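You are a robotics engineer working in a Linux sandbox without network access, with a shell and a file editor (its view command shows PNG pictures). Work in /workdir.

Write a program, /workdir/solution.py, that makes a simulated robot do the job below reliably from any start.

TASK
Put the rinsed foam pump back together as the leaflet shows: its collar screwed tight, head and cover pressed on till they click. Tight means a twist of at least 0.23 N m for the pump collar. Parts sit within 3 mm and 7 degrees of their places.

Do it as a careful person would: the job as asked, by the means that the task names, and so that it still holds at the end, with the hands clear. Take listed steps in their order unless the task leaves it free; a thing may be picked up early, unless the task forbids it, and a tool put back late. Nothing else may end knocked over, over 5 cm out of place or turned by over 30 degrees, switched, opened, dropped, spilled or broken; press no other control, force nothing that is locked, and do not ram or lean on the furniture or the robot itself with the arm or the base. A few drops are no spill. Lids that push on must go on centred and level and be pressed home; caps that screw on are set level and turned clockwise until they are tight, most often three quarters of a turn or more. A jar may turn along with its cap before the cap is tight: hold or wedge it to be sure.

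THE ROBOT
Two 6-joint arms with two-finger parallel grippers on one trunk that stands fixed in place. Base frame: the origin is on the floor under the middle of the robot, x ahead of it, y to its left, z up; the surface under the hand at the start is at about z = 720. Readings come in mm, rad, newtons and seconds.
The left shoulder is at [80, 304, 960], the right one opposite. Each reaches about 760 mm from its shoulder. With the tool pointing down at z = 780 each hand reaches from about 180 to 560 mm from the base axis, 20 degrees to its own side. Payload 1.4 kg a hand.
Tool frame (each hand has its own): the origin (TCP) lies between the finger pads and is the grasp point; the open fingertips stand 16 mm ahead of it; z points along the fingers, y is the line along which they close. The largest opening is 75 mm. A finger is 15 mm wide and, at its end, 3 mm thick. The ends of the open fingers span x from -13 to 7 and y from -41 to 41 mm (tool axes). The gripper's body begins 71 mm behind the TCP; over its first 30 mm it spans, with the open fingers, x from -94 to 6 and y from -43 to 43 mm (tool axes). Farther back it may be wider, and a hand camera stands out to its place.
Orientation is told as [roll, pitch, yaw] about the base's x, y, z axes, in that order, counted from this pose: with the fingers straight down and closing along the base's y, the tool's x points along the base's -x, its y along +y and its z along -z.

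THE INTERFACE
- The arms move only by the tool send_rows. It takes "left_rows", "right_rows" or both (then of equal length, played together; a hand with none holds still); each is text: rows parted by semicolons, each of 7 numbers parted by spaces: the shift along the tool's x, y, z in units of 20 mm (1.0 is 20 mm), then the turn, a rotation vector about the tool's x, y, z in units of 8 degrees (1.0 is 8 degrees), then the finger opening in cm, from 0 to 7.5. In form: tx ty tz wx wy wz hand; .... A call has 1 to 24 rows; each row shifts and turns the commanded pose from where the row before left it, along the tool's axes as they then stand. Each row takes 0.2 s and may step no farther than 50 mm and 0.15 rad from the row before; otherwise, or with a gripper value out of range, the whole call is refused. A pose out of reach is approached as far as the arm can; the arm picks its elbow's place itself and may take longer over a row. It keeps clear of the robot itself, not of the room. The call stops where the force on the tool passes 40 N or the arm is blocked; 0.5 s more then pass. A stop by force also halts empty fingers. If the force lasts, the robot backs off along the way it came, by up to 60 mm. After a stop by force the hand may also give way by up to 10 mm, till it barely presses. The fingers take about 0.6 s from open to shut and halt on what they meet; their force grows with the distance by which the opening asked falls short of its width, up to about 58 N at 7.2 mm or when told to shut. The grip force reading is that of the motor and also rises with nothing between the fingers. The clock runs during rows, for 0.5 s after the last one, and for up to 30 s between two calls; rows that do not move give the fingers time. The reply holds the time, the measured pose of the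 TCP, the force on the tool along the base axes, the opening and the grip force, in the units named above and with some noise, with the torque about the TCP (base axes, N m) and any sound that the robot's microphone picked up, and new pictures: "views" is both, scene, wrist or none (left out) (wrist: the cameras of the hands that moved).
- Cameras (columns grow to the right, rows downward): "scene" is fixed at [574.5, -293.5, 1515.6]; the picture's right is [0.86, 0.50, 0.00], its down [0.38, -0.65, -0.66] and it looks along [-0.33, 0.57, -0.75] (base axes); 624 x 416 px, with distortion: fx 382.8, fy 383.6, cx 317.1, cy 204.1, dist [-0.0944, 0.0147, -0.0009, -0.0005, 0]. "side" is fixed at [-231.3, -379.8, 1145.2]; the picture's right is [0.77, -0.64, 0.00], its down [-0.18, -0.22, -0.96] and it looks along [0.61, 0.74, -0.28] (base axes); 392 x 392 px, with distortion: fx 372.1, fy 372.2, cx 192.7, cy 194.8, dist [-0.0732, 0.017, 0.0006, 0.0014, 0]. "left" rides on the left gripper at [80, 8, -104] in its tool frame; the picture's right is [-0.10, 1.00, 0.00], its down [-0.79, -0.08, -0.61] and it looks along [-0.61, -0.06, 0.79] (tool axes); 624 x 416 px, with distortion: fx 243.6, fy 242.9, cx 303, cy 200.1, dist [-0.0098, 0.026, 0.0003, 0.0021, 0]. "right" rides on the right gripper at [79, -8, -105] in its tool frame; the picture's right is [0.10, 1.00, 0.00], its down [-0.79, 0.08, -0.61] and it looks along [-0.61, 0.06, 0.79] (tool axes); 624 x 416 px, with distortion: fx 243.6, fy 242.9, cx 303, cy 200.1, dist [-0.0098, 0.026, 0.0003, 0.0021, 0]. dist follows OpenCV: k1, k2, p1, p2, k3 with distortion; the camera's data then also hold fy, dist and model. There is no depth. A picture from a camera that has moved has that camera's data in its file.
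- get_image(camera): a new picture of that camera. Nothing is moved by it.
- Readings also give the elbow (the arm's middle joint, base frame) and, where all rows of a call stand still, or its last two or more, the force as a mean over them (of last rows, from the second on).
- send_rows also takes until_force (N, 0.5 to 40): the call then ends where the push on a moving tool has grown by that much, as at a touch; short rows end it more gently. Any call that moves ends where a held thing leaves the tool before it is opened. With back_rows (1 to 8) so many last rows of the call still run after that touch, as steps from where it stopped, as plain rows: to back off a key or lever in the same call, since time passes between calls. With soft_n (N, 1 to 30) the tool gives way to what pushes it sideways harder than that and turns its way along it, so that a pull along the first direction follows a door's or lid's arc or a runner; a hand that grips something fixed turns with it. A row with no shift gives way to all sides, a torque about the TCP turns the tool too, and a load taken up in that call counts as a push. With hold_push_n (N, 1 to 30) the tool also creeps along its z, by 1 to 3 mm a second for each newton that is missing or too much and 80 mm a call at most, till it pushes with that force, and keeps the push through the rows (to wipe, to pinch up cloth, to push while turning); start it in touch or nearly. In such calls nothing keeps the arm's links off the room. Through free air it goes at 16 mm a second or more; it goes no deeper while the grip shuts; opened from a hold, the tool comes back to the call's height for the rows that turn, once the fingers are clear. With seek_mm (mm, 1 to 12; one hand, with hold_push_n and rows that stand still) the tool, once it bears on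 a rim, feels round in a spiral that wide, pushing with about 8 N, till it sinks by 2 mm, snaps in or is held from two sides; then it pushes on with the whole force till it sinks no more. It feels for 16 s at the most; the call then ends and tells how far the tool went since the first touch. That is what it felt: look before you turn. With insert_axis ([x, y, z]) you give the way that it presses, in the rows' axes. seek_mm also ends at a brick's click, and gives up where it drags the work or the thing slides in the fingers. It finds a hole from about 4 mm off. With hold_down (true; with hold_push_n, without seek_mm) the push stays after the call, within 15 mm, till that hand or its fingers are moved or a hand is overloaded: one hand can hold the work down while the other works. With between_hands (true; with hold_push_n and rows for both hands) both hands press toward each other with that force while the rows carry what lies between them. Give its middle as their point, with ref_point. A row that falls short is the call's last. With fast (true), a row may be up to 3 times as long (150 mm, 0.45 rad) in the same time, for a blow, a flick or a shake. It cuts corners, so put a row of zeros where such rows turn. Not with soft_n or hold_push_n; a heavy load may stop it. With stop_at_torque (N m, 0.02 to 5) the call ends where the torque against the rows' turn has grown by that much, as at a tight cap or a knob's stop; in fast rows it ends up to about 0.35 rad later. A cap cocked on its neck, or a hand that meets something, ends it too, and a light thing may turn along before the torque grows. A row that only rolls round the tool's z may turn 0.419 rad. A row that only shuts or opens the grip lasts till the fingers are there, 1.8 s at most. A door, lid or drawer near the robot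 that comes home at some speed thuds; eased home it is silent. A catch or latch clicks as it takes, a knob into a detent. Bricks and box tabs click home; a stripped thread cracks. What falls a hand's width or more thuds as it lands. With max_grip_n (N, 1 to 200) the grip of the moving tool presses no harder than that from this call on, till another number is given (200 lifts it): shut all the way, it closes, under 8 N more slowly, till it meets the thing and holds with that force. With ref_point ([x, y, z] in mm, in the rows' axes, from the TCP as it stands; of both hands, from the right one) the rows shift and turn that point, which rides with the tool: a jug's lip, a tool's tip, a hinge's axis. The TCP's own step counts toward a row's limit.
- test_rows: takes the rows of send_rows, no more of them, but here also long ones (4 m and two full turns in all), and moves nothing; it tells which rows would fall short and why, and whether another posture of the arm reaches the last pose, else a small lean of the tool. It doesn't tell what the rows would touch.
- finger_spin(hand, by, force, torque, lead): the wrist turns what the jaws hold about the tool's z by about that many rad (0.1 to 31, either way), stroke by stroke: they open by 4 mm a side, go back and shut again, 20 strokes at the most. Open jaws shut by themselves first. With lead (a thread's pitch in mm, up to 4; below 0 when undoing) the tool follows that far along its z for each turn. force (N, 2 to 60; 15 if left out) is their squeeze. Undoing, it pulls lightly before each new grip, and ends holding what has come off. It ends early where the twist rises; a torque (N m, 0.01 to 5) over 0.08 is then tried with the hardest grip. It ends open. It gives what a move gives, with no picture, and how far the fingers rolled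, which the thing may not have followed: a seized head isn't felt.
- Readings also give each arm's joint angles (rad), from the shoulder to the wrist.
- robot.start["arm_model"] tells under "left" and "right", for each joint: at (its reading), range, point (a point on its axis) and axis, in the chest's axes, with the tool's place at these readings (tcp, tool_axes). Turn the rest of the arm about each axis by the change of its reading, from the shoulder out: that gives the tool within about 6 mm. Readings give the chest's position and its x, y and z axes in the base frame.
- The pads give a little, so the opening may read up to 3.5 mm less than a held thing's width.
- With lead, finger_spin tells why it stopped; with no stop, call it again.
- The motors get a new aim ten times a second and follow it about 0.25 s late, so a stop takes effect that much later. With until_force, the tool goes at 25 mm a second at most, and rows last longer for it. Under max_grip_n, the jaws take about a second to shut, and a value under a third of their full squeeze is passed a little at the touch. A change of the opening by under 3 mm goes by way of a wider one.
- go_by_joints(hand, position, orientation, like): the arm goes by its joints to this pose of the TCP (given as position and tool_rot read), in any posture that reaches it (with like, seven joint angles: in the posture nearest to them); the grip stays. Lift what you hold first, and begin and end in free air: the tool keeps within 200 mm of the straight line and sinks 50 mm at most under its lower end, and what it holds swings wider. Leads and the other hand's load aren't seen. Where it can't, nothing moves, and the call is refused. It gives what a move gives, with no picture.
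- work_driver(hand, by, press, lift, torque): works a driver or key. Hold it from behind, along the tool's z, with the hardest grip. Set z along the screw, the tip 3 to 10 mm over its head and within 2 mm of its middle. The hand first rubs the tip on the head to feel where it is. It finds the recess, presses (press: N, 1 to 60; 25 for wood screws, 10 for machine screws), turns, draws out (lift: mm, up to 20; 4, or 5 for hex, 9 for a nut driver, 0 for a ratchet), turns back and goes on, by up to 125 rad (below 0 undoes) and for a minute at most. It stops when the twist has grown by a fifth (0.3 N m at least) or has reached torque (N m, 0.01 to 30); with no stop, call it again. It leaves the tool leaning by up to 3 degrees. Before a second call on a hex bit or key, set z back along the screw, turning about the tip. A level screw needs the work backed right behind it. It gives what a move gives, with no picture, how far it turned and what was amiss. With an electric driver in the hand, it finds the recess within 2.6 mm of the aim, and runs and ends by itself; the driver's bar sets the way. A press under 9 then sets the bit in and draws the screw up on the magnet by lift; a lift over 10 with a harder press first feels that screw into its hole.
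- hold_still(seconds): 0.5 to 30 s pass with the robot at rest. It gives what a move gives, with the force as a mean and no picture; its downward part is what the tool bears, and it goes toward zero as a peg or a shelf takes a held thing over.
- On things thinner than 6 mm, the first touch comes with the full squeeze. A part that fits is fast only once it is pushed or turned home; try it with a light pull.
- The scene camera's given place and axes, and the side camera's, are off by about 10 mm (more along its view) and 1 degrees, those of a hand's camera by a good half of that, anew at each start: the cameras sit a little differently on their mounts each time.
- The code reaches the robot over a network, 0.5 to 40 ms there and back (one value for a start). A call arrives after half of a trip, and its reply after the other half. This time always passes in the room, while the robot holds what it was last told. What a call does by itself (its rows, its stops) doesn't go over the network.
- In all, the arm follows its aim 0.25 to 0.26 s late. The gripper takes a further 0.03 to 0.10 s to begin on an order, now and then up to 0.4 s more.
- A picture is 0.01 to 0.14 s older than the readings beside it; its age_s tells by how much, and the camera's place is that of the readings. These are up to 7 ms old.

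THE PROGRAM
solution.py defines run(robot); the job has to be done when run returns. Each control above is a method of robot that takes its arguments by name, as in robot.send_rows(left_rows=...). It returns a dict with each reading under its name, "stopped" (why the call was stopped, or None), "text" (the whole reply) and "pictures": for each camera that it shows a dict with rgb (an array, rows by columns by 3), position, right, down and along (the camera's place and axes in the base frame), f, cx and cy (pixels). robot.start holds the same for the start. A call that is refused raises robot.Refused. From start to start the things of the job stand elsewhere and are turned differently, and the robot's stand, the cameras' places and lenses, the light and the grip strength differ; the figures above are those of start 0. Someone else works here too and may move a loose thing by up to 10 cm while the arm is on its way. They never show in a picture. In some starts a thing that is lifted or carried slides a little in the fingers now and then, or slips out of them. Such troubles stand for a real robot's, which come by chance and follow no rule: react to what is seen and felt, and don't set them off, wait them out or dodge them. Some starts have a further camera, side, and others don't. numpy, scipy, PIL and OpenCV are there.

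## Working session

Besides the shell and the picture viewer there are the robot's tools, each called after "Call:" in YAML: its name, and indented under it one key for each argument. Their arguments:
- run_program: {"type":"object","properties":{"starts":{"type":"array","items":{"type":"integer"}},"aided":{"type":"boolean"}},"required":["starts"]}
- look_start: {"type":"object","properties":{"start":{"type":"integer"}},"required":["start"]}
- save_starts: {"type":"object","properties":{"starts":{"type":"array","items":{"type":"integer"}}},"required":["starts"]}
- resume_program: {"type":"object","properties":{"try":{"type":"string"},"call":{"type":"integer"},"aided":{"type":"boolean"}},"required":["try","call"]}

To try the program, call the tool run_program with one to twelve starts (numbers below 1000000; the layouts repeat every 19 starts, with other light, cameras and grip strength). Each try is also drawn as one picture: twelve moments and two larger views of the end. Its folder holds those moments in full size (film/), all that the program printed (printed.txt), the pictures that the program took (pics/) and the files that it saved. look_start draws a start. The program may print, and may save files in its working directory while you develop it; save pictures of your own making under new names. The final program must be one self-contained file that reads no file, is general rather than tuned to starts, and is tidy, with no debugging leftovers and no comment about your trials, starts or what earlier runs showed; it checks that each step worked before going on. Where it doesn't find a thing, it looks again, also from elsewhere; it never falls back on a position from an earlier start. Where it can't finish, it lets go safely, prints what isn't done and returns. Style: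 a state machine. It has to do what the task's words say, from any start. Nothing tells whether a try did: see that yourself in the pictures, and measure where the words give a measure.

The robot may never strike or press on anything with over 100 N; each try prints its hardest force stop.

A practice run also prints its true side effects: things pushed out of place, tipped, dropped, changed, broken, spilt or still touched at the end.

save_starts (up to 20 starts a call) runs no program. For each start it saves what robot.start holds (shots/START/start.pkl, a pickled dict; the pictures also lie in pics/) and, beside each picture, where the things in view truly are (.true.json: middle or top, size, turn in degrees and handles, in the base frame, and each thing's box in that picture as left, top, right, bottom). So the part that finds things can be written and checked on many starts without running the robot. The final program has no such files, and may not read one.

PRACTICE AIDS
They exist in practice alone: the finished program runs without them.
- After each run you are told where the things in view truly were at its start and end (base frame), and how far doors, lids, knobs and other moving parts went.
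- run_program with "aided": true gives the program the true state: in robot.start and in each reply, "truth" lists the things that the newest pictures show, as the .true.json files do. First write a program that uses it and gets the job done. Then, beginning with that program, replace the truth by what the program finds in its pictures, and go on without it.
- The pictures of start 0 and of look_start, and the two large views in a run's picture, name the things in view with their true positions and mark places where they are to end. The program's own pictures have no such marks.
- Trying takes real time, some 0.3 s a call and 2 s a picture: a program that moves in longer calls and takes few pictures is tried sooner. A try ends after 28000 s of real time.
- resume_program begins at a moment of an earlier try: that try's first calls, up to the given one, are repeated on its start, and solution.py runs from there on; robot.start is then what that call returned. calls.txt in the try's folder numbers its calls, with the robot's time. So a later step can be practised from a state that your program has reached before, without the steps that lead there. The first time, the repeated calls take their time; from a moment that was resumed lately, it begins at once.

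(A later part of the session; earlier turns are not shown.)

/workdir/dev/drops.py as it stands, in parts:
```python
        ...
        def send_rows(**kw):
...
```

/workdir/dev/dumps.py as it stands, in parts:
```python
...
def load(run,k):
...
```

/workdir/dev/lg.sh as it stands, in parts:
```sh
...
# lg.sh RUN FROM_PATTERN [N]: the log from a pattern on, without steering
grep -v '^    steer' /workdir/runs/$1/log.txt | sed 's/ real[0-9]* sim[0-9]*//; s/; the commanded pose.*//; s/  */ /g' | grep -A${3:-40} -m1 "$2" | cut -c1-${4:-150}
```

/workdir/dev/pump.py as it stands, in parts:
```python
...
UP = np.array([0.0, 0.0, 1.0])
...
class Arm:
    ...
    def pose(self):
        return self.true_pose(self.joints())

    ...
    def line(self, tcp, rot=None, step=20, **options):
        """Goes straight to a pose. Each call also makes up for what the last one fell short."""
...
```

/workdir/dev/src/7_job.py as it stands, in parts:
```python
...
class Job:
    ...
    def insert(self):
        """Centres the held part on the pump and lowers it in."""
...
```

```bash
cd /workdir; grep -v '^    steer' runs/046_start77/log.txt | sed 's/ real[0-9]* sim[0-9]*//; s/  */ /g' | cut -c1-170 | head -230
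```

```text
DROPS 77 ['askew-collar', 'askew-head']
SURVEY bottle call0
 002 study(2) [476.6 115.3 735.2] s0.63 tilt81 T[-8.4 5.3 3.2] 80
FETCH barrel call44
 grip l pinch110 play22 aside0 skew0.0 lean1.20 m1.0 
 003_pick_barrel l d[ 1.7 2. -0.7] s0.70 tilt81 T[-6.7 7.3 2.5] 80
 004_pick_barrel l d[ 0.2 -0.2 0.3] s0.65 tilt80 T[-6.5 7.1 2.8] 80
 gap 37.5 38.0
 [57] stopped in row 7 (left hand): the held thing left the tool; the commanded pose is now the measured one
setback: the barrel left the fingers
RECOVER barrel call57
 005 hunt barrel at [470. 120.] [482.2 113.8 734.7] s0.55 tilt82 T[-9.8 3.8 2.7] 80 T [492. 110. 732.]
 007 study(2) [484.5 114.2 732.2] s0.69 tilt81 T[-7.5 4.2 0.2] 80
 009 study(2) [485. 115. 733.1] s0.70 tilt80 T[-7. 5. 1.1] 80
FETCH barrel call78
 grip l pinch110 play11 aside0 skew0.0 lean1.20 m0.2 
 010_pick_barrel l d[0.8 2.2 1.7] s0.69 tilt80 T[-6.2 7.2 2.8] 80
 011_pick_barrel l d[-0.1 0.4 0. ] s0.61 tilt80 T[-6.3 7.6 2.8] 80
 gap 36.8 38.0
 [90] stopped in row 7 (left hand): the held thing left the tool; the commanded pose is now the measured one
setback: the barrel left the fingers
RECOVER barrel call90
 012 hunt barrel at [490. 120.] [489.8 116.5 734.3] s0.56 tilt82 T[-10.2 6.5 2.3] 80 T [500. 110. 732.]
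 014 study(2) [493. 116.6 732.1] s0.69 tilt80 T[-7. 6.6 0.1] 80
 016 study(2) [493.1 118.2 734.4] s0.63 tilt81 T[-6.9 8.2 2.4] 80
FETCH barrel call110
 grip l pinch60 play22 aside0 skew0.0 lean1.65 m1.9 goal [271.5 181.7 732.8] [ 0.3 -1. 0.1]
 017_pick_barrel l d[-0.8 -5.6 0.2] s0.66 tilt81 T[-7.7 2.6 2.6] 80
 018_pick_barrel l d[-0.2 0.6 1. ] s0.60 tilt82 T[-7.9 3.2 3.6] 80
 gap 14.4 15.2
PUT_DOWN barrel call124
 019_seen_barrel l d[ 0.8 -0.9 4.7] s0.63 tilt82 T[-8.7 4.9 5.5] 80
 021 study(2) [273.3 179.8 736.1] s0.71 tilt81 T[-7.7 3.8 4.1] 80
FETCH barrel call144
 grip l pinch110 play22 aside0 skew0.0 lean1.05 m2.0 
 022_pick_barrel l d[-2.6 -0.8 1.2] s0.72 tilt82 T[-10.3 3.1 5.3] 80
 023_pick_barrel l d[ 0.1 -0.5 0.5] s0.71 tilt81 T[-10.2 2.6 5.7] 80
 gap 37.1 38.0
INSERT barrel call158
 024_cmp_barrel m0.1/0.6/0.7/0.7 foot141.3 d[-6.1 0.3] tilt1.8 lift0.7 bot0.73 bar0.92 T foot139 d[-4. 3.] tilt2
 025_cmp_barrel m0.1/0.6/0.7/0.7 foot130.9 d[-0.5 -0.2] tilt0.6 lift0.5 bot0.74 bar0.87 T foot129 d[2. 3.] tilt0
 026_cmp_barrel m0.6/0.5/0.6/0.6 foot39.0 d[0.9 3. ] tilt1.2 lift-1.6 bot0.81 bar0.76 T foot40 d[1. 3.] tilt1
CHECK barrel call193
 027_cmp_barrel m0.6/0.7/0.8/0.8 CHECK -0.7 tilt0.3 bot0.87 bar0.96 T 0.0 tilt0
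FETCH spring call194
 grip l pinch32 play22 aside0 skew0.0 lean0.00 m2.0 
 028_pick_spring l d[1.3 1.7 0.6] s0.75 tilt0 T[-7. 4.4 0.6] 0
 029_pick_spring l d[-0.5 0.3 -0.6] s0.75 tilt0 T[-7.5 4.7 0. ] 0
 gap 9.0 10.0
INSERT spring call207
 030_cmp_spring m1.8/0.6/1.5/0.8 foot146.1 d[ 0.5 -4.4] tilt1.5 lift-4.2 bot0.79 bar0.90 spr0.54 T foot147 d[ 0. -5.] tilt1
 031_cmp_spring m1.7/0.7/1.4/0.7 foot131.6 d[ 0.2 -2.1] tilt0.9 lift-4.1 bot0.81 bar0.85 spr0.61 T foot132 d[-1. -3.] tilt1
CHECK spring call229
 032_seen_barrel l d[-0. 1. 0.] s1.78 tilt0 T[-8.8 5. 0. ] 0
 bore 64.25 447.25
 032_peer_spring PEER [ 0.5 -0.3 0. ] T[-9.8 6. 0. ] 0
FETCH pin call235
 grip l pinch42 play22 aside0 skew0.0 lean0.00 m2.0 
 033_pick_pin l d[ 1.9 -0.2 0. ] s0.76 tilt0 T[-8.3 4.8 0. ] 0
 034_pick_pin l d[ 0. -1.1 -0.2] s0.59 tilt0 T[-8.3 3.8 -0.2] 0
 gap 5.5 5.2
INSERT pin call250
 [251] stopped in row 1 (left hand): the held thing left the tool; the commanded pose is now the measured one
setback: the pin left the fingers
RECOVER pin call251
 035 hunt pin at [250. 320.] [269.6 339.1 748.1] s0.71 tilt0 T[-8.4 4.1 0.1] 1 T [278. 335. 748.]
 037 study(2) [269.1 339.9 747.4] s0.84 tilt0 T[-8.9 4.9 -0.6] 1
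FETCH pin call263
 grip l pinch42 play22 aside0 skew0.0 lean0.00 m2.0 
 038_pick_pin l d[0.5 0.8 0. ] s0.76 tilt0 T[-8.5 5.7 -0.6] 1
 039_pick_pin l d[-0. 0.2 0.3] s0.59 tilt0 T[-8.5 6. -0.3] 1
 gap 5.6 5.2
INSERT pin call279
 [280] stopped in row 1 (left hand): the held thing left the tool; the commanded pose is now the measured one
setback: the pin left the fingers
RECOVER pin call280
 040 hunt pin at [270. 340.] [258.7 351.8 748. ] s0.71 tilt0 T[-8.3 1.8 -0. ] 0 T [267. 350. 748.]
 042 study(2) [258.5 355.3 747.5] s0.82 tilt0 T[-8.5 5.3 -0.5] 0
FETCH pin call293
 grip l pinch42 play22 aside0 skew0.0 lean0.00 m2.0 
 043_pick_pin l d[ 0.5 1. -0.3] s0.76 tilt0 T[-8. 6.3 -0.9] 0
 044_pick_pin l d[-0.1 0.1 0.4] s0.59 tilt0 T[-8.1 6.4 -0.4] 0
 gap 5.5 5.2
INSERT pin call309
 [310] stopped in row 1 (left hand): the held thing left the tool; the commanded pose is now the measured one
setback: the pin left the fingers
RECOVER pin call310
 045 hunt pin at [250. 360.] [251.4 357.4 748. ] s0.75 tilt0 T[-8.6 4.4 -1. ] 0 T [260. 353. 749.]
 047 study(2) [250.2 356.4 747.4] s0.74 tilt0 T[-9.8 3.4 -1.6] 0
FETCH pin call322
 grip l pinch42 play22 aside0 skew0.0 lean0.00 m2.0 
 048_pick_pin l d[0.1 0.1 0.3] s0.76 tilt0 T[-8.6 5.5 -1.2] 0
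 049_pick_pin l d[ 0.1 0.2 -0. ] s0.59 tilt0 T[-8.5 5.7 -1.2] 0
 gap 5.3 5.2
INSERT pin call337
 [338] stopped in row 3 (left hand): the held thing left the tool; the commanded pose is now the measured one
setback: the pin left the fingers
RECOVER pin call338
 050 hunt pin at [250. 360.] [240.6 363.8 748. ] s0.76 tilt0 T[-8.4 4.8 -1. ] 1 T [249. 359. 749.]
 052 study(2) [240.3 365.1 747.8] s0.81 tilt0 T[-8.7 6.1 -1.2] 1
FETCH pin call351
 grip l pinch42 play22 aside0 skew0.0 lean0.00 m2.0 
 053_pick_pin l d[-0. -0.4 -0. ] s0.76 tilt0 T[-8.7 5.7 -1.2] 1
 054_pick_pin l d[0.3 0.4 0.1] s0.60 tilt0 T[-8.4 6.1 -1.1] 1
 gap 5.3 5.2
INSERT pin call362
 [363] stopped in row 5 (left hand): the held thing left the tool; the commanded pose is now the measured one
setback: the pin left the fingers
RECOVER pin call363
 055 hunt pin at [270. 360.] [251.1 356. 748. ] s0.76 tilt0 T[-8.9 4. -1. ] 1 T [260. 352. 749.]
 057 study(2) [252.8 355. 748.4] s0.74 tilt0 T[-11.2 10. -0.6] 0
FETCH pin call375
 grip l pinch42 play22 aside0 skew0.0 lean0.00 m2.0 
 058_pick_pin l d[ 0.1 -10. -0.6] s0.76 tilt0 T[-8. 6. -1.1] 0
 059_pick_pin l d[ 0. -1. 0.4] s0.60 tilt0 T[-8. 5.1 -0.7] 0
 gap 5.5 5.2
 [390] stopped in row 7 (left hand): the held thing left the tool; the commanded pose is now the measured one
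setback: the pin left the fingers
RECOVER pin call390
 060 hunt pin at [250. 340.] [245.5 343.2 748. ] s0.75 tilt0 T[-8.5 5.2 -2. ] 1 T [254. 338. 750.]
 062 study(2) [243.8 342.3 747.5] s0.75 tilt0 T[-10.2 4.3 -2.5] 1
FETCH pin call403
 grip l pinch42 play22 aside0 skew0.0 lean0.00 m2.0 
 063_pick_pin l d[1.8 1. 0.1] s0.76 tilt0 T[-8.5 5.3 -2.4] 1
 064_pick_pin l d[-0.1 0.5 -0. ] s0.61 tilt0 T[-8.6 5.8 -2.4] 1
 gap 5.6 5.2
INSERT pin call417
 [418] stopped in row 10 (left hand): the held thing left the tool; the commanded pose is now the measured one
setback: the pin left the fingers
RECOVER pin call418
 [419] heard: thud
 065 hunt pin at [310. 300.] None T [288. 238. 748.]
 align 0.21 [ 6.7 6.2 13.6]
 066 hunt pin at [370. 320.] None T [286. 237. 748.]
 align 0.4 [13.3 5.3 8.3]
 067 hunt pin at [410. 300.] [277.4 246.6 748. ] s0.57 tilt0 T[-8.6 9.6 -0. ] 10 T [286. 237. 748.]
 069 study(2) [277.6 243.8 747.4] s0.57 tilt0 T[-8.4 6.8 -0.6] 10
FETCH pin call440
 grip l pinch42 play22 aside0 skew0.0 lean0.00 m1.9 
 070_pick_pin l d[-0.8 -2.3 0.1] s0.62 tilt0 T[-9.2 4.5 -0.4] 10
 071_pick_pin l d[-0.1 -0.1 -0.2] s0.36 tilt0 T[-9.3 4.3 -0.7] 10
 gap 4.9 5.2
INSERT pin call456
 072_cmp_pin m1.8/0.7/1.5/0.6 foot149.8 d[ 2.6 -5.6] tilt1.4 lift-0.7 bot0.85 bar0.90 pin0.93 T foot150 d[ 3. -6.] tilt1
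 073_cmp_pin m1.8/0.7/1.4/0.8 foot131.7 d[-0.5 0.2] tilt0.8 lift-0.6 bot0.90 bar0.93 pin0.96 T foot132 d[0. 0.] tilt0
CHECK pin call475
 074_seen_barrel l d[1. 1. 0.] s1.77 tilt0 T[-8.3 4.7 0. ] 0
 bore 68.0 447.25
 074_peer_pin PEER [ 0. -1.6 0. ] T[-8.3 5.7 0. ] 0
FETCH piston call479
 grip l pinch38 play22 aside0 skew0.0 lean0.45 m1.3 
 075_pick_piston l d[1.9 0.5 0.3] s0.75 tilt0 T[-6.6 2. 0.9] 0
 076_pick_piston l d[-0. -0.1 0.4] s0.74 tilt0 T[-6.6 1.9 1.3] 0
 gap 11.9 12.4
INSERT piston call495
 077_cmp_piston m1.5/0.8/1.4/0.8 foot148.1 d[-1.9 2.1] tilt2.8 lift-0.8 bot0.81 bar0.93 pis0.91 T foot148 d[-3. 3.] tilt2
 078_cmp_piston m1.6/0.8/1.4/0.8 foot132.3 d[ 0.4 -1.4] tilt0.6 lift-0.8 bot0.76 bar0.89 pis0.87 T foot131 d[ 0. -1.] tilt1
CHECK piston call521
 080_cmp_piston m1.7/0.4/1.4/0.7 CHECK -0.7 tilt1.3 bot0.76 bar0.96 pis0.74 T -0.1 tilt0
FETCH collar call523
 grip l pinch9 play22 aside0 skew0.0 lean0.00 m2.0 
 081_pick_collar l d[ 0.9 -0.8 0. ] s-0.04 tilt0 T[ 29.2 -38. 0.2] 0
setback: the collar is not where it was
RECOVER collar call529
 082 hunt collar at [330. 0.] [297.3 40.8 734.4] s0.71 tilt0 T[-9.7 0.8 -0.6] 0 T [307. 40. 735.]
 084 study(2) [299.5 41.5 733.5] s0.73 tilt0 T[-7.5 1.5 -1.5] 0
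FETCH collar call542
 grip l pinch9 play22 aside0 skew0.0 lean0.00 m2.0 
 085_pick_collar l d[-0.2 0.6 -0.7] s0.66 tilt0 T[-7.7 2.1 -2.1] 0
 086_pick_collar l d[-0.5 0.1 -0.3] s0.62 tilt0 T[-8.2 2.2 -2.5] 0
 gap 49.2 50.8
INSERT collar call554
 087_cmp_collar m1.7/0.8/2.0/0.7 foot171.0 d[-0.5 0.2] tilt4.0 lift3.8 bot0.81 bar0.91 pis0.61 col0.86 T foot171 d[0. 0.] tilt4
 088_cmp_collar m1.1/0.7/1.9/0.8 foot150.6 d[ 0.5 -0.9] tilt0.3 lift3.7 bot0.83 bar0.72 pis0.87 col0.91 T foot151 d[ 1. -1.] tilt0
LET FALL askew-collar
setback: left the fingers (forced)
RECOVER collar call568
CHECK collar call570
 090_cmp_collar m1.4/0.8/1.1/0.8 CHECK 21.3 tilt15.9 bot0.81 bar0.42 pis0.58 col0.89 T 20.0 tilt16
setback: the collar is not seated
RECOVER collar call572
FETCH collar call572
 grip l pinch9 play22 aside0 skew0.0 lean0.00 m1.5 
 091_pick_collar l d[ 0.9 1. -3.8] s0.64 tilt15 T[-7.9 5.4 -3.1] 16
 092_pick_collar l d[-0.2 -0.6 -0.1] s0.62 tilt14 T[-8.1 4.8 -3.2] 16
 gap 49.5 50.8
INSERT collar call589
 093_cmp_collar m1.7/0.7/1.7/0.7 foot178.0 d[1.5 0.7] tilt1.0 lift2.9 bot0.86 bar0.91 pis0.68 col0.88 T foot179 d[2. 1.] tilt2
 094_cmp_collar m1.4/0.7/1.5/0.7 foot149.9 d[ 0.4 -0.3] tilt0.3 lift2.6 bot0.85 bar0.66 pis0.86 col0.92 T foot152 d[ 1. -1.] tilt1
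 caught
 095_cmp_collar m1.4/0.7/1.6/0.7 foot151.5 d[-0.1 -0.2] tilt0.3 lift2.2 bot0.89 bar0.65 pis0.88 col0.90 T foot153 d[ 0. -1.] tilt1
CHECK collar call627
 096_cmp_collar m1.6/0.8/0.9/0.7 CHECK 4.5 tilt0.3 bot0.83 bar0.00 pis0.85 col0.89 T 6.0 tilt0
SCREW mesh call628
 097_seen_collar l d[2.7 1.7 0.1] s2.42 tilt0 T[-5.1 5.1 0.2] 0
 gap 49.4 50.8
 spun [ -2.2 -4.5 123. ] [-2.5 0.1 8.6] 0.06
 spun [ -1.1 -3.5 122.2] [ 2.2 -3.7 10.1] 0.14
 spun [ -2.1 0.8 121.6] [-0.8 -3.3 11.8] 0.05
 spun [ 4.8 6.9 121.7] [-0.9 -1.5 10. ] 0.05
 098_seen_collar l d[ 1.2 -0.6 -0.3] s2.33 tilt0 T[-6.1 4.3 1.8] 0
 gap 49.3 50.8
 spun [ -1.4 -0.8 122.1] [-2.9 -0.5 7.6] 0.08
 spun [ -0.4 -2.4 120.6] [-3.3 -0.9 7.3] 0.05
 spun [ -0.6 0.6 120.3] [-0.6 -1.5 11.4] 0.03
 spun [ 5.8 4.8 120.2] [-3.5 -1.3 11.7] 0.09
 099_seen_collar l d[ 1.2 -0.6 -0.3] s2.17 tilt0 T[-6.1 3.5 4.8] 0
 gap 49.7 50.8
 spun [ -2.7 -1.5 121.7] [-0.6 -0.3 8.4] 0.03
 spun [ -0.8 0.1 121. ] [ 0.8 -0.8 10.3] 0.14
CHECK_COLLAR mesh call672
 100_cmp_collar m1.7/0.7/0.7/0.7 CHECK -2.7 tilt0.5 bot0.89 pis0.81 col0.94 T 0.0 tilt0
LIFT_PUMP mesh call677
 101_seen_collar l d[1.4 0.2 0.1] s2.50 tilt0 T[-8. 4.7 0. ] 0
 gap 49.8 50.8
HOLD_BOTTLE mesh call688
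 102_hold_bottle r d[-0.7 -1. 2.6] s0.54 tilt1 T[-7. 4. 3.] 1
 gap 57.4 58.0
TIGHTEN mesh call695
FREE_BOTTLE mesh call703
SET_ASIDE mesh call708
PUT_DOWN mesh call708
CHECK_COLLAR mesh call718
 103_cmp_collar m1.7/0.8/0.9/0.8 CHECK -1.8 tilt0.6 bot0.79 pis0.88 col0.93 T 0.0 tilt0
FETCH mesh call721
 grip l pinch18 play22 aside0 skew0.0 lean0.00 m2.0 
 104_pick_mesh l d[-0.9 0.6 -0.5] s0.76 tilt0 T[-9.5 4.4 -0.5] 0
 105_pick_mesh l d[-0.2 0.4 -0. ] s0.75 tilt0 T[-9.6 4.8 -0.5] 0
 gap 11.2 12.0
INSERT mesh call734
```

```bash
cd /workdir; cat dev/devrun.py; ls runs/046_start77 runs/046_start77/film | head -60
```

```text
"""Development wrapper: logs, overlays, truth."""
import os; os.environ['OMP_NUM_THREADS']=os.environ['OPENBLAS_NUM_THREADS']='1'
import re,time,pickle,traceback,resource,cv2,numpy as np; cv2.setNumThreads(1)
import pump; from pump import *
np.set_printoptions(suppress=True,linewidth=200,precision=1)
STD=re.compile(r'^(time_s|left_|right_|chest|stops so far|left joints|right joints|head pan)')
G={'n':0,'pics':0,'T':{},'job':None,'k':0,'args':None}
class Log:
    def __init__(s,robot): s.robot=robot; s.start=robot.start; s.Refused=robot.Refused
    def send_rows(s,**kw):
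        r=s.robot.send_rows(**kw); G['n']+=1; G['pics']+=len(r.get('pictures') or {})
        if r.get('pictures') and 'truth' in r: G['T']={t['name'].split()[-1]:t for t in r['truth']}
        for l in r['text'].split('\n'):
            if l.strip() and not STD.match(l) and '.png' not in l and l!='taken': print('   [%d] %s'%(G['n'],l[:200]), *([a.joints().round(2).tolist() for a in G['job'].arms] if 'reach' in l else []))
        return r
def overlay(view,bodies,half=70,sc=4):
    im=(255*np.clip(view.rgb*0.55,0,1)**0.8).astype(np.uint8)[:,:,::-1].copy()
    b=bodies[-1]; c=view.project(b.middle if len(bodies)==1 or b.kind is not BARREL else (b.middle+bodies[0].at(118))/2); half=int(max(half,1.0*243*b.kind.height/norm(b.middle-view.eye))); half=min(half,150); sc=420/(2*half)
    M=np.array([[sc,0,(half-c[0])*sc],[0,sc,(half-c[1])*sc]]); im=cv2.warpAffine(im,M,(420,420),flags=cv2.INTER_CUBIC)
    for b in bodies:
        p,_,o=view.edges_of(b,bodies); keep=view.shows(p)
        for u,oo in zip(view.project(p[keep]),o[keep]): cv2.circle(im,tuple(np.round((M@np.r_[u,1])*8).astype(int)),5,(0,0,255) if oo.any() else (0,255,0),-1,cv2.LINE_AA,3)
    return im
def save(tag,im):
    name='%03d_%s'%(G['k'],tag); cv2.imwrite('ov/%s.jpg'%name,im); return name
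PB=lambda b:(b.kind.name,b.middle,b.axis,b.floor,b.score)
def dump(hand):
    os.makedirs('ov',exist_ok=True); G['k']+=1
    job=G['job']; r=dict(job.link.reply); r['pictures']={k:{**p,'rgb':cv2.imencode('.png',p['rgb'])[1]} for k,p in r['pictures'].items()}
    pickle.dump(dict(reply=r,arms=[(a.error,a.eye,a.eye_axes,[PB(b) for b in a.load]) for a in job.arms],blocks=job.room.blocks,parts=[PB(b) for b in job.room.parts.values()],pump=[k.name for k in job.pump],run_down=job.run_down,offsets=[a.offset for a in job.arms],T=G['T'],hand=hand,args=G['args'],call=G['n']),open('ov/%03d_.pkl'%G['k'],'wb'))
def tr(name):
    t=G['T'].get(name); return t and np.array(t['centre'])
def tinfo(b):
    t=G['T'].get(b.kind.name); return t and 'T%s %s'%(b.middle-t['centre'],t['tilt']) or ''
def desc(b): return 'None' if b is None else '%s s%.2f tilt%.0f %s'%(b.middle,b.score,np.degrees(angle_between(b.axis,UP)),tinfo(b))
def trace(what,*a):
    job=G['job']
    if what!='steer' and G.get('steer'): print('    steer',' '.join(G.pop('steer')))
    if what in('pick','hold','seen'):
        view,seen,was=a[:3]; n=save(what+'_'+seen.kind.name,overlay(view,[seen])); pickle.dump((PB(seen),PB(was)),open('ov/%03d.was'%G['k'],'wb'))
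        print('  %s %s d%s s%.2f tilt%.0f'%(n,view.arm.name[0],seen.middle-was.middle,a[3] if len(a)>3 else seen.score,np.degrees(angle_between(seen.axis,UP))),tinfo(seen))
    elif what=='peer':
        view,body,off=a; print('  %s PEER'%save('peer_'+body.kind.name,overlay(view,[body])),off,tinfo(body))
    elif what=='merits': G['merits']='m'+'/'.join('%.1f'%m for m in a[0])
    elif what=='compare':
        own,side,bodies=a; bs=[b.moved(own.shift) for b in bodies.values()]; G['bodies']=bodies
        G['last']=save('cmp_'+bs[-1].kind.name,np.hstack([overlay(own,bs),overlay(side,bs)]))+' '+G['merits']
    elif what=='aim':
        held,rec,bodies=a; kind=held.kind; t,b=tr(kind.name),tr(rec.kind.name) if tr(rec.kind.name) is not None else tr('bottle'); o=rec.at(rec.kind.height)-(SEAT[rec.kind]+rec.kind.height)*UP
        print('  %s foot%.1f d%s tilt%.1f lift%.1f'%(G['last'],(held.at(0)-o)[2],(o-held.middle)[:2],np.degrees(angle_between(held.axis,UP)),job.height_error),' '.join('%s%.2f'%(k.name[:3],b.score) for k,b in bodies.items()),
              'T foot%.0f d%s tilt%s'%(t[2]-720-kind.height/2,(b-t)[:2],G['T'][kind.name]['tilt']) if t is not None and b is not None else '')
    elif what=='check':
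        body,=a; t=G['T'].get(body.kind.name)
        print('  %s CHECK %.1f tilt%.1f'%(G['last'],body.at(0)[2]-720-SEAT[body.kind],np.degrees(angle_between(body.axis,UP))),' '.join('%s%.2f'%(k.name[:3],b.score) for k,b in G['bodies'].items()),t and 'T %.1f tilt%s'%(t['centre'][2]-720-body.kind.height/2-SEAT[body.kind],t['tilt']) or '')
    elif what=='study': print('  %03d study(%d)'%(G['k'],len(a[0])),desc(a[2]))
    elif what=='hunt': print('  %03d hunt %s at'%(G['k'],a[1].name),a[2][:2],desc(a[3]),'T',tr(a[1].name))
    elif what=='grip': g=a[0]; print('  grip %s pinch%d play%d aside%d skew%.1f lean%.2f m%.1f'%(g.arm.name[0],g.pinch,g.play,g.aside,g.skew,angle_between(-g.rot[:,2],g.body.axis),g.merit),a[1] and 'goal %s %s'%(a[1].middle,a[1].axis) or '')
    elif what=='steer': G.setdefault('steer',[]).append('%.1f/%.1f/%.0f'%(norm(a[0][:2]),-a[0][2],a[2]))
    elif what=='twist': G.setdefault('steer',[]).append('%.2f(%.2f,%.2f,%.0f)'%(a[0],a[1].read('ft_torque')[2],a[2].read('ft_torque')[2],np.degrees(a[1].read('tool_rot')[2])))
    else: print(' ',what,*[np.round(x,2) if isinstance(x,(float,np.ndarray)) else x for x in a])
pump.trace=trace
def run(robot,most=10,hook=None):
    import sys; out=sys.stdout; sys.stdout=open('log.txt','w',buffering=1)
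    t0=time.time(); job=G['job']=Job(Log(robot))
    for name in 'survey find_pump fetch set_aside put_down insert check check_collar screw unscrew lift_pump hold_bottle tighten free_bottle press recover finish give_up'.split():
        if hasattr(job,name):
            def wrap(f,name=name):
                def g():
                    trace_flush(); print('%s %s call%d real%.0f sim%.0f'%(name.upper(),job.kind and job.kind.name,G['n'],time.time()-t0,job.link.reply['time_s']),flush=True)
                    return f()
                return g
            setattr(job,name,wrap(getattr(job,name)))
    look,compare=job.link.look,job.compare
    def look2(*arms):
        v=look(*arms)
        if job.surveyed: dump(arms[0].name)
        G['args']=None; return v
    def compare2(arm,extra,*a,**k): G['args']=(PB(extra),a,k); return compare(arm,extra,*a,**k)
    job.link.look,job.compare=look2,compare2
    pump.MOST_SETBACKS=most
    if hook: hook(job)
    try: job.run()
    except Exception: print(traceback.format_exc())
    print('END calls %d pics %d real %.0f cpu %.0f setbacks %d MB %d'%(G['n'],G['pics'],time.time()-t0,time.process_time(),job.setbacks,resource.getrusage(0).ru_maxrss/1000))
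    sys.stdout.close(); sys.stdout=out; L=open('log.txt').read().split('\n'); print('\n'.join([l[:90] for l in L if l.startswith(('setback','END','Not done','The pump','Traceback'))][-5:]))
def trace_flush():
    if G.get('steer'): print('    steer',' '.join(G.pop('steer')))
runs/046_start77:
calls.txt
film
film.png
log.txt
ov
pics
printed.txt
solution.py

runs/046_start77/film:
00_0s.png
01_38s.png
02_117s.png
03_175s.png
04_259s.png
05_404s.png
06_555s.png
07_854s.png
08_997s.png
09_1165s.png
10_1437s.png
11_1627s.png
```

```bash
cd /workdir; sed -n '50,58p;243,253p' runs/046_start77/calls.txt | cut -c1-420; cat runs/046_start77/printed.txt | head -20; cat dev/t_holder.py; cat dev/dumps.py
```

```text
50 108.7 s send_rows
51 109.4 s send_rows
52 110.1 s send_rows
53 111.3 s send_rows
54 112.2 s send_rows
55 112.9 s send_rows
56 114.9 s send_rows
57 117.5 s send_rows
58 118.4 s send_rows
243 440.6 s send_rows
244 441.3 s send_rows
245 442.6 s send_rows
246 443.3 s send_rows
247 444.0 s send_rows
248 444.7 s send_rows
249 447.4 s send_rows
250 449.3 s send_rows
251 452.2 s send_rows
252 453.1 s send_rows
253 455.4 s send_rows
setback: the head is not where it was
setback: the head is nowhere to be seen
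setback: the head is not on the pump
Not done: the head is not fitted; the cover is not fitted
END calls 842 pics 170 real 2626 cpu 320 setbacks 20 MB 393
import pickle,glob,sys,numpy as np
for run in sys.argv[1:]:
    last=None
    for f in sorted(glob.glob('/workdir/runs/%s/ov/*_.pkl'%run)):
        d=pickle.load(open(f,'rb')); t=d['T'].get('holder')
        if t and (last is None or np.abs(np.subtract(t['centre'],last)).max()>1): last=t['centre']; print(run,f[-8:-5],d['call'],last,t['yaw'],len(d['pump']))
import os,sys,glob,pickle; sys.path.insert(0,'/workdir/dev')
import pump; from pump import *; from mont import mont
np.set_printoptions(suppress=True,linewidth=200,precision=1)
K={k.name:k for k in SEAT}
def B(t): return Body(K[t[0]],*t[1:])
class Still:
    class Refused(Exception): pass
    def __init__(s,r): s.start=r
    def send_rows(s,**kw): return s.start
def load(run,k):
    f=glob.glob('/workdir/runs/%s/ov/%03d_*.pkl'%(run,k))[0] if isinstance(k,int) else k
    d=pickle.load(open(f,'rb')); r=d['reply']
    for p in r['pictures'].values(): p['rgb']=cv2.imdecode(p['rgb'],1)
    job=Job.__new__(Job); job.link=Link(Still(r)); job.room=room=Room(np.array(r['chest position'],float)); room.blocks=d['blocks']; room.parts={K[t[0]]:B(t) for t in d['parts']}
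    job.arms=[]
    for name,(e,eye,ax,ld) in zip(('left','right'),d['arms']):
        a=Arm.__new__(Arm); a.link,a.room,a.name=job.link,room,name; a.side=1 if name=='left' else -1; a.base=np.array(r['chest position'])+[60,300*a.side,0]
        a.parked=a.base+[200,20*a.side,40],facing(0.1*a.side); a.offset=d.get("offsets",np.zeros((2,3)))[int(name=="right")]; a.error,a.eye,a.eye_axes,a.load,a.barred,a.opening,a.held_gap=e,eye,ax,[B(t) for t in ld],[],0,0; job.arms.append(a)
    job.arms[0].other,job.arms[1].other=job.arms[::-1]; job.pump=[K[n] for n in d['pump']]; job.run_down=d.get('run_down',False); job.hand=job.arms[d['hand']=='right']
    d['name']=f.split('/')[-1][:-5]; job.height_error=0; job.last_seen={}; job.setbacks=0; job.nozzle=None; job.views=[]
    w=f[:-5]+'.was'
    if os.path.exists(w): d['seen'],d['was']=[B(t) for t in pickle.load(open(w,'rb'))]
    return job,d
def views(job,d):
    vs=[View(job.link.reply['pictures'][a.name],a) for a in (job.hand,job.hand.other) if a.name in job.link.reply['pictures']]
    for v,s in zip(vs,d.get('shifts',())): v.place(s); v.mask()
    return vs
def upright_crop(v,body,lo,hi,half=36,sc=7):
    ex=unit(np.cross(body.axis,v.eye-body.middle)); xs=np.arange(-half,half,1/sc); hs=np.arange(hi,lo,-1/sc)
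    u=v.project(body.at(0)+hs[:,None,None]*body.axis+xs[None,:,None]*ex).astype(np.float32)
    im=cv2.remap(v.rgb,u,None,cv2.INTER_CUBIC); im=(255*np.clip(im*0.6,0,1)**0.8).astype(np.uint8)[:,:,::-1].copy()
    for h in range(int(lo),int(hi)):
        if h%5==0: r=int((hi-h)*sc); cv2.line(im,(0,r),(10,r),(0,0,255)); h%10 or cv2.putText(im,str(h),(12,r+4),0,0.4,(0,0,255))
    for x in range(-half+half%5,half,5): c=int((x+half)*sc); cv2.line(im,(c,0),(c,12 if x%10==0 else 6),(0,0,255))
    return im
```

```bash
cd /workdir; cat dev/src/4_room.py
```

```text
# ---------------------------------------------------------------- the room

def block(origin, axes, low, high):
    low, high = np.array(low, float), np.array(high, float)
    return origin + axes @ (low + high) / 2, axes, (high - low) / 2


class Room:
    """The parts on the table, and named lists of boxes for all else that the arms must keep clear of.

    While a part is missing, the table counts as higher by clutter, the height of that part. Each
    time that a part is not where it seemed to be, it is noted in missed with that place.
    """

    def __init__(self, chest):
        self.parts, self.clutter, self.missed = {}, 0.0, []
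        self.blocks = {"robot": [block(chest, np.eye(3), low, high) for low, high in (
            ((-300, -430, -400), (167, 430, -88)), ((-300, -75, -90), (-10, 75, 900)),
            ((0, 240, -90), (122, 360, 40)), ((0, -360, -90), (122, -240, 40)))]}

    def distance(self, points, without=()):
        """From each point to the nearest thing, up to 90 mm."""
        flat = points.reshape(-1, 3)
        nearest = np.full(len(flat), 90.0) if "table" in without else np.minimum(flat[:, 2] - TABLE - self.clutter, 90)
        x, y, z = np.ascontiguousarray(flat.T)

        def within(middle, reach):
            return np.nonzero((z < middle[2] + reach[2]) & (np.abs(x - middle[0]) < reach[0])
                              & (np.abs(y - middle[1]) < reach[1]))[0]

        for name, blocks in self.blocks.items():
            for middle, axes, half in blocks if name not in without else ():
                near = within(middle, np.abs(axes) @ half + 90)
                out = np.abs(axes.T @ (flat[near] - middle).T) - half[:, None]
                nearest[near] = np.minimum(nearest[near], norm(np.maximum(out, 0).T) + np.minimum(out.max(0), 0))
        for kind, body in self.parts.items():
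            if kind not in without:
                near = within(body.middle, np.abs(body.axis) * kind.height / 2 + kind.radius + 90)
                nearest[near] = np.minimum(nearest[near], body.distance(flat[near]))
        return nearest.reshape(points.shape[:-1])

    def in_sight(self, eyes, points, without=()):
        """Whether nothing known stands between eyes and points."""
        way = eyes - points
        reach = np.minimum(np.arange(12, 200, 5.0), norm(way)[..., None])
        lines = np.broadcast_to(points, way.shape)[..., None, :] + reach[..., None] * unit(way)[..., None, :]
        return self.distance(lines, (*without, "table")).min(-1) > 1

    def behind_holder(self, eye, points):
        hidden = np.zeros(len(points), bool)
        for middle, axes, half in self.blocks.get("holder", ())[2:]:
            start, way = (eye - middle) @ axes, (points - eye) @ axes + 1e-9
            near, far = (-np.sign(way) * half - start) / way, (np.sign(way) * half - start) / way
            hidden |= (near.max(1) < np.minimum(far.min(1), 1)) & (far.min(1) > 0)
        return hidden

    def is_free(self, point, kind):
        """Whether a point is outside all things but the given part, and not in or over an upright one."""
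        point = np.r_[point[:2], max(point[2], TABLE + HOLDER_PLATE + 3)]
        inside = [norm(point[:2] - other.middle[:2]) < other.kind.radius + 2
                  for other in self.parts.values() if other.kind is not kind and abs(other.axis[2]) > 0.94]
        return not any(inside) and self.distance(point, (kind, "table", *["holder"] * (kind is PIN))) > 0.5

    def has_room_for(self, body):
        if body.upright and body.kind is not PIN and self.distance(body.at(3.5), (body.kind, "table")) < 3:
            return False
        return all(self.is_free(body.at(share * body.kind.height), body.kind) for share in (0.4, 0.6, 0.85))


WORK_AREA = (160, -190), (630, 530)


def around(xy, reach):
    return np.maximum(xy[:2] - reach, WORK_AREA[0]), np.minimum(xy[:2] + reach, WORK_AREA[1])


def spots(views, kind, region, level=None):
    """Places where most views show a patch like the part, on the table or at a level over it, the likeliest first."""
    (x0, y0), (x1, y1) = region
    xs, ys = np.arange(x0, x1, 3.0), np.arange(y0, y1, 3.0)
    points = grid(xs, ys, [TABLE + (level or min(kind.radius, kind.height / 2) + 3)]).reshape(len(xs), len(ys), 3)
    total, weight = 0.0, 0.5
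    for view in views:
        pixels = view.project(points)
        seen = sample(view.open, pixels) * np.minimum(1, 300 / norm(points - view.eye)).astype(np.float32) ** 2
        image = sample(view.channel(kind.tint, 1.0), pixels) * seen
        fine, wide = (cv2.GaussianBlur(image, (0, 0), s) / (cv2.GaussianBlur(seen, (0, 0), s) + 1e-3)
                      for s in (kind.radius / 8, 4 + kind.radius / 2.5))
        total, weight = total + seen * np.tanh((fine - wide) / (2 * kind.contrast)), weight + seen
    merit = cv2.GaussianBlur(total / weight, (0, 0), kind.radius / 6)
    while merit.max() > 0:
        xy = points.reshape(-1, 3)[merit.argmax(), :2]
        merit[norm(points[..., :2] - xy) < 12 + kind.radius / 2] = -1
        yield xy


def other_ways(kind, xy):
    """A part lying or upside down, with the bulk of its outline over xy."""
    for slope, level in kind.rests():
        for heading in circle(24) if slope < 2.9 else [] if kind is SPRING else [0.0]:
            axis = np.array([np.sin(slope) * np.cos(heading), np.sin(slope) * np.sin(heading), np.cos(slope)])
            yield Body(kind, np.r_[xy - kind.bulk * axis[:2], TABLE + level], axis)


def nearest_views(views, room, body, count=6):
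    ends = np.array([body.at(0), body.middle, body.at(body.kind.height)])
    ends[:, 2] = np.maximum(ends[:, 2], TABLE + 8)
    views = [view for view in views if view.shows(ends).any()]
    if not views:
        return views
    clear = room.in_sight(np.array([view.eye for view in views])[:, None], ends, (body.kind,))
    shown = (clear & [view.shows(ends) for view in views]).sum(1)
    order = np.argsort([norm(view.eye - body.middle) for view in views] - 150 * shown)
    return [views[k] for k in order[:count] if shown[k]]


def refine(views, body):
    """A rough find, fitted to the views and scored anew."""
    spread = (6, 6, 0.7, 0.0002) if abs(body.axis[2]) > 0.99 else (6, 6, 2.5, 0.15 if len(views) > 1 else 0.02, 0.15)
    body, = fit(views, [body], [spread], reaches=(3.5, 2.5, 1.5, 1.5))
    return best_shift(views, body, np.zeros((1, 3)))


def locate(view, body, reach):
    """A body found anew in one picture, up to reach mm from where it is believed to be."""
    (moved,), _ = likeliest([sightings(view, [body], (), reach)], [(1,)], [(reach / 2, reach / 2, 2.5)])
    return refine([view], replace(body, middle=body.middle + moved))


def reconcile(views, body):
    """A find fitted to each view by itself, since their cameras may be some mm apart from where they seem."""
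    each = [locate(view, body, 9) for view in views]
    return Body(body.kind, np.mean([seen.middle for seen in each], 0), unit(sum(seen.axis for seen in each)),
                body.floor, np.mean([seen.score for seen in each]))


def standing_ways(room, kind, xy):
    """A part upright at xy: the way it is put ready and, close to the holder, on its plate."""
    by_holder = kind is not PIN and any(norm(np.maximum(np.abs((np.r_[xy, TABLE] - middle) @ axes) - half, 0)) < 12
                                        for middle, axes, half in room.blocks.get("holder", ()))
    return [as_laid_out(kind, xy)] + [standing(kind, xy, HOLDER_PLATE)] * by_holder


def scan(views, room, kind, region):
    """Rough places of a large upright part, the likeliest first."""
    (x0, y0), (x1, y1) = region
    found = []
    for xy in grid(np.arange(x0 + 35, x1 + 35, 70), np.arange(y0 + 35, y1 + 35, 70)):
        near = nearest_views(views, room, standing(kind, xy), 4)
        found.append(best_shift(near, standing(kind, xy), grid(span(36, 3.6), span(36, 3.6), [0]), 36))
    return [body.middle[:2] for body in sorted(found, key=lambda body: -body.score)]


def search(views, room, kind, region, expected=None):
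    """The best find of a part in a region of the table, or None. Less will do where it is expected."""
    def free(places, count):
        places = (xy for xy in places if room.is_free(np.r_[xy, TABLE + kind.radius], kind))
        return [(xy, nearest_views(views, room, standing(kind, xy))) for xy in islice(places, count)]

    patches, found = free(spots(views, kind, region), 10), []
    shifts = grid(span(18, 2), span(18, 2), [0])
    for xy, near in [] if kind is BARREL else free(scan(views, room, kind, region), 6) if kind.pale else patches:
        found += filter(room.has_room_for, [best_shift(near, body, shifts) for body in standing_ways(room, kind, xy)])
    if max((body.score for body in found), default=0) < (0.55 if kind.pale else 0.7):
        shifts = grid(span(15, 2.5), span(15, 2.5), [0])
        for xy, near in patches[:4]:
            found += filter(room.has_room_for, [best_shift(near[:4], body, shifts) for body in other_ways(kind, xy)])
    found = [body for body in found if sum(k is kind and norm(body.middle - at) < 12 for k, at in room.missed) < 3]
    found.sort(key=lambda body: body.score)
    found = found[-3:] + list({round(body.axis[2], 2): body for body in found[:-3]}.values())
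    best, merit = None, -np.inf
    for body in found:
        near = nearest_views(views, room, body)
        body = refine(near, body)
        apart = reconcile(near, body) if len(views) == len(near) == 2 else body
        if apart.score + 0.06 * body.upright > merit:
            best, merit = max(body, apart, key=lambda body: body.score), apart.score + 0.06 * body.upright
    if best is None:
        return None
    least = ({BOTTLE: 0.4, HEAD: 0.44} if best.upright else {SPRING: 0.58, COVER: 0.55, HEAD: 0.44}).get(kind, 0.48)
    if expected is not None and norm(best.middle - expected) < 15:
        least = 0.42 if kind.pale else 0.38
    return best if best.score > least else None


def search_neck(views, kind, foot, region):
    """The upright bottle, found by the barrel or the collar that sits on its neck, or None."""
    floor, shifts = BOTTLE.height * (kind is BARREL), grid(span(14, 2), span(14, 2), [0])
    found = [refine([view], best_shift([view], standing(kind, xy, foot, floor), shifts))
             for view in views[-2:] for xy in islice(spots([view], kind, region, BOTTLE.height + 6), 3)]
    best = max(found, key=lambda body: body.score, default=None)
    return replace(standing(BOTTLE, best.middle), score=best.score) if best and best.score > 0.48 else None


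def search_askew(views, seated, pump):
    """The likeliest way in which a part leans in or on the pump's mouth, given how it should sit."""
    shifts, found = grid(span(7.5, 2.5), span(7.5, 2.5), span(6, 2)), []
    for slope, heading, high in grid((0.2, 0.4, 0.6, 0.8), circle(12), (6, 20)):
        axis = about(2, heading) @ about(1, slope) @ UP
        body = Body(seated.kind, seated.at(high) + axis * seated.kind.height / 2, axis)
        merits = sum(merits_among(view, body, pump, shifts) for view in views)
        found.append(replace(body, middle=body.middle + shifts[merits.argmax()], score=merits.max()))
    return max(found, key=lambda body: body.score)


def outline_of(corners, step):
    """Edge points, tangents and outward ways of a flat polygon."""
    corners = np.array(corners, float)
    found = []
    for a, b in zip(corners, np.roll(corners, -1, 0)):
        along = unit(b - a)
        away = a - corners.mean(0)
        count = max(1, int(norm(b - a) / step))
        found += [(a + f * (b - a), along, unit(away - along * (away @ along))) for f in (np.arange(count) + 0.5) / count]
    return np.array(found).transpose(1, 0, 2)


def best_placing(views, outlines, placings, shifts):
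    """Merit, origin and axes at which outlines, each with its tint, fit the views best."""
    best = -np.inf, None, None
    for origin, axes in placings:
        merit = 0
        for edges, tint in outlines:
            placed = edges @ axes.T + np.array([origin, np.zeros(3), np.zeros(3)])[:, None]
            merit = merit + match(views, lambda _: placed, tint, 0.15, shifts, 40)
        if merit.max() > best[0]:
            best = merit.max(), origin + shifts[merit.argmax()], axes
    return best


def cage_top():
    """The outlines of the white top of the holder's cage and of the hole in it, in the holder's axes."""
    hole = outline_of([120, 0, 84] + 8.5 * about(2, circle(20))[:, :, 0], 9) * np.array([1, 1, -1])[:, None, None]
    return [(outline_of([(91, -22, 84), (149, -22, 84), (149, 22, 84), (91, 22, 84)], 4), GREY), (hole, GREY)]


def align(view, holder, point):
    """Shifts a view's camera so that it sees the holder's cage where the map has it, if point is beside that."""
    middle, axes, _ = holder[4]
    if norm((point - middle)[:2]) > 60:
        return
    found = origin = middle - axes @ [120, 0, 81]
    for steps in (span(13, 1), span(1.2, 0.3)):
        merit, found, _ = best_placing([view], cage_top(), [(found, axes)], grid(steps, steps, steps))
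    trace("align", merit, origin - found)
    if merit - (norm(origin - found) / 25) ** 2 > 0.95:
        view.place(view.shift + origin - found)
        view.mask()


def find_holder(views, pin):
    """The holder's plate, its rail with the pin in the middle, and the cage at its end."""
    views = sorted(views, key=lambda view: norm(view.eye - pin.middle))[:7]
    outlines = [(outline_of([(-71, -30, 5), (158, -30, 5), (158, 30, 5), (-71, 30, 5)], 10), GREY), cage_top()[0]]
    origin = np.r_[pin.middle[:2], TABLE]
    axes = best_placing(views, outlines, [(origin, about(2, a)) for a in circle(150)], grid([-2, 2], [-2, 2], [0]))[2]
    axes = best_placing(views, outlines, [(origin, axes @ about(2, a)) for a in span(0.04, 0.008)], np.zeros((1, 3)))[2]
    return [block(origin, axes, low, high) for low, high in (
        ((-71, -30, -9), (158, 30, HOLDER_PLATE)), ((-65, -12, 0), (69, 12, HOLDER_RAIL)),
        ((91, -22, 0), (96, 22, 84)), ((144, -22, 0), (149, 22, 84)), ((91, -22, 78), (149, 22, 84)),
        ((91, -22, 0), (149, 22, 12)))]


def find_leaflet(views):
    """The leaflet on its stand, found by the yellow disc on it and then by its edges."""
    slope = about(1, -1.1)
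    middle = slope @ [46, -126, 0]
    disc = outline_of(middle + 31 * about(2, circle(30))[:, :, 0] @ slope.T, 20), COLLAR.tint
    sheet = outline_of(np.array([(0, 210, 0), (0, -210, 0), (120, -210, 0), (120, 210, 0)]) @ slope.T, 12), GREY
    places = [(np.r_[xy, TABLE], np.eye(3)) for xy in grid(np.arange(450, 680, 60), np.arange(0, 420, 60))]
    origin = best_placing(views, [disc], places, grid(span(30, 4), span(30, 4), [0]))[1]
    places = [(origin + middle - about(2, a) @ middle, about(2, a)) for a in span(0.15, 0.015)]
    _, origin, axes = best_placing(views, [disc, sheet], places, grid(span(8, 2), span(8, 2), [0]))
    return [block(origin, axes @ slope, (-5, -214, -150), (302, 214, 4))]


def find_housings(views, rightmost):
    """The row of tall filter housings on the right, and all that stands beyond it."""
    region = (180, -330), (600, min(-90, rightmost - 40))
    shifts = grid(span(18, 2), span(18, 2), [0])
    found = [best_shift(views, standing(HOUSING, xy), shifts) for xy in islice(spots(views, HOUSING, region), 10)]
    best = max(found, key=lambda body: body.score + 0.002 * body.middle[1])
    edge = best.middle[1] + HOUSING.radius + 6
    return [block(np.zeros(3), np.eye(3), (150, -900, 0), (best.middle[0] + 230, edge, TABLE + HOUSING.height + 4)),
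            block(np.zeros(3), np.eye(3), (480, -900, 0), (900, edge - 90, 1100))]


def find_wall(views):
    """The wall on the left, found by the dark gap along the table's edge."""
    ys = np.arange(380, 640, 2.0)
    points = grid(ys, np.arange(240, 460, 8.0), [TABLE])[:, [1, 0, 2]].reshape(len(ys), -1, 3)
    total, weight = 0.0, 1e-3
    for view in views:
        pixels = view.project(points)
        seen = sample(view.open, pixels) * (300 / norm(points - view.eye)) ** 4
        total, weight = total + seen * sample(view.channel(GREY), pixels), weight + seen
    light = total / weight
    dip = np.median(np.minimum(light[:-16], light[16:]) - light[8:-8], 1)
    return [block(np.zeros(3), np.eye(3), (0, ys[8 + dip.argmax()] - 3, 0), (900, 900, 1500))]
```

```bash
cd /workdir; cp solution.py dev/wrapper_forced.py; cat dev/wrapper.py; cat > solution.py <<'EOF'
import numpy as np
def run(robot):
    def show(r,tag):
        T={t['name'].split()[-1]:t for t in r.get('truth',[])}
        print(tag,r['left_position'],r['left_ft_force'],r['left_ft_torque'],r['left_finger_gap'],r['stopped'],[(k,T[k]['centre'],T[k].get('tilt')) for k in ('pin','holder') if k in T])
    show(robot.start,'start')
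    for k in range(7):
        r=robot.send_rows(left_rows='0 0 -0.2 0 0 0 0;0 0 -0.25 0 0 0 0',views='both'); show(r,k)
EOF
```

```text
import sys; sys.path.insert(0,'/workdir/dev')
import devrun,drops
PLAN={}
def run(robot): devrun.run(robot,20,drops.dropper(PLAN))
```

Call:
resume_program:
  try: "046_start77"
  call: 249
  aided: true

```text
start 77: the program ran to its end; ended at 453 s after 7 calls; force stops 0; side effects: pump pin is still touched; picture: runs/047_start77/film.png
truly, at the start (base frame, mm): pump bottle middle [359.0, 243.0, 779.0], turned 179.0 degrees; pump barrel middle [485.0, 110.0, 732.0], turned 159.0 degrees; pump spring middle [446.0, 186.0, 738.0], turned 9.0 degrees; valve pin middle [269.0, 320.0, 748.0], turned -90.0 degrees; pump piston middle [222.0, 76.0, 743.0], turned 68.0 degrees; foam mesh middle [460.0, 220.0, 730.0], turned 6.0 degrees; pump collar middle [343.0, 1.0, 735.0], turned -54.0 degrees; pump head middle [243.0, 224.0, 734.0], turned -130.0 degrees; pump cover middle [385.0, 134.0, 747.0], turned 10.0 degrees; parts holder middle [314.0, 320.0, 762.0], turned -90.0 degrees; filter housing middle [305.0, -145.0, 785.0], turned -90.0 degrees; filter housing middle [393.0, -145.0, 785.0], turned -90.0 degrees; sediment cartridge middle [305.0, -240.0, 777.0], turned -90.0 degrees; filter housing middle [481.0, -145.0, 785.0], turned -90.0 degrees; drip grid middle [227.0, -200.0, 733.0], turned -90.0 degrees; carbon cartridge middle [393.0, -240.0, 777.0], turned -90.0 degrees
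truly, at the end (base frame, mm): pump bottle middle [359.0, 243.0, 779.0], turned 179.0 degrees; pump barrel middle [463.0, 124.0, 732.0], turned 29.0 degrees; pump spring middle [375.0, 238.0, 744.0], turned -39.0 degrees; valve pin middle [268.0, 318.0, 809.0], turned -88.0 degrees; pump piston middle [222.0, 76.0, 743.0], turned 68.0 degrees; foam mesh middle [460.0, 220.0, 730.0], turned 6.0 degrees; pump collar middle [343.0, 1.0, 735.0], turned -54.0 degrees; pump head middle [243.0, 224.0, 734.0], turned -130.0 degrees; pump cover middle [385.0, 134.0, 747.0], turned 10.0 degrees; parts holder middle [316.0, 319.0, 762.0], turned -89.0 degrees; sediment cartridge middle [305.0, -240.0, 777.0], turned -90.0 degrees; seal ring middle [245.0, -352.0, 734.0], turned -90.0 degrees; carbon cartridge middle [393.0, -240.0, 777.0], turned -90.0 degrees; filter housing middle [305.0, -145.0, 785.0], turned -90.0 degrees; seal ring middle [245.0, -440.0, 734.0], turned -90.0 degrees; drip grid middle [227.0, -200.0, 733.0], turned -90.0 degrees
start [271.0, 321.1, 775.0] [-0.6, -0.2, 0.4] [0.0, -0.02, -0.01] 4.8 None [('pin', [271.0, 319.0, 748.0], 0), ('holder', [316.0, 319.0, 762.0], 0)]
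0 [269.6, 319.7, 782.0] [-0.2, 1.0, -3.2] [0.0, -0.03, -0.04] 4.8 None [('pin', [270.0, 318.0, 755.0], 0), ('holder', [316.0, 319.0, 762.0], 0)]
1 [269.0, 320.0, 790.8] [-0.1, -0.1, -1.3] [0.0, 0.0, -0.05] 5.2 None [('pin', [269.0, 318.0, 764.0], 0), ('holder', [316.0, 319.0, 762.0], 0)]
2 [268.2, 320.1, 799.8] [0.1, 0.5, -2.7] [0.01, 0.0, 0.0] 5.2 None [('pin', [269.0, 318.0, 773.0], 0), ('holder', [316.0, 319.0, 762.0], 0)]
3 [268.7, 320.0, 809.1] [-0.3, 0.2, -1.9] [0.01, 0.0, -0.02] 5.2 None [('pin', [269.0, 318.0, 782.0], 0), ('holder', [316.0, 319.0, 762.0], 0)]
4 [268.5, 319.9, 818.7] [0.7, -0.4, -1.5] [-0.01, -0.02, 0.03] 5.2 None [('pin', [269.0, 318.0, 792.0], 0), ('holder', [316.0, 319.0, 762.0], 0)]
5 [267.5, 319.8, 826.7] [-0.4, 0.5, -2.0] [-0.03, 0.0, -0.02] 5.2 None [('pin', [268.0, 318.0, 799.0], 0), ('holder', [316.0, 319.0, 762.0], 0)]
6 [267.9, 319.9, 836.1] [0.2, 0.3, -2.0] [0.01, -0.02, 0.0] 5.2 None [('pin', [268.0, 318.0, 809.0], 0), ('holder', [316.0, 319.0, 762.0], 0)]
```

```bash
cd /workdir; grep -h -A4 "^FETCH pin" runs/04[3-6]_*/log.txt | grep gap | awk '{print $2}' | sort | uniq -c; cat > solution.py <<'EOF'
import sys; sys.path.insert(0,'/workdir/dev')
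from dumps import *
def run(robot):
    job,d=load('046_start77',34); job.link.robot=robot; job.link.reply=robot.start; arm=job.arms[0]; arm.opening=0
    def show(r,tag):
        T={t['name'].split()[-1]:t for t in r.get('truth',[])}
        print(tag,r['left_position'],r['left_ft_force'],r['left_ft_torque'],r['left_finger_gap'],r['stopped'],[(k,T[k]['centre'],T[k].get('tilt')) for k in ('pin','holder') if k in T])
    show(robot.start,'start')
    tcp,rot=arm.pose(); print(tcp,rot.round(3).tolist(),robot.start['left_tool_rot'])
    arm.line(tcp+50*UP,rot,step=12,views='both'); show(job.link.reply,'up')
EOF
```

```text
      3 4.7
      1 4.8
      9 4.9
      6 5.0
      5 5.1
      1 5.2
      3 5.3
      3 5.5
      2 5.6
```

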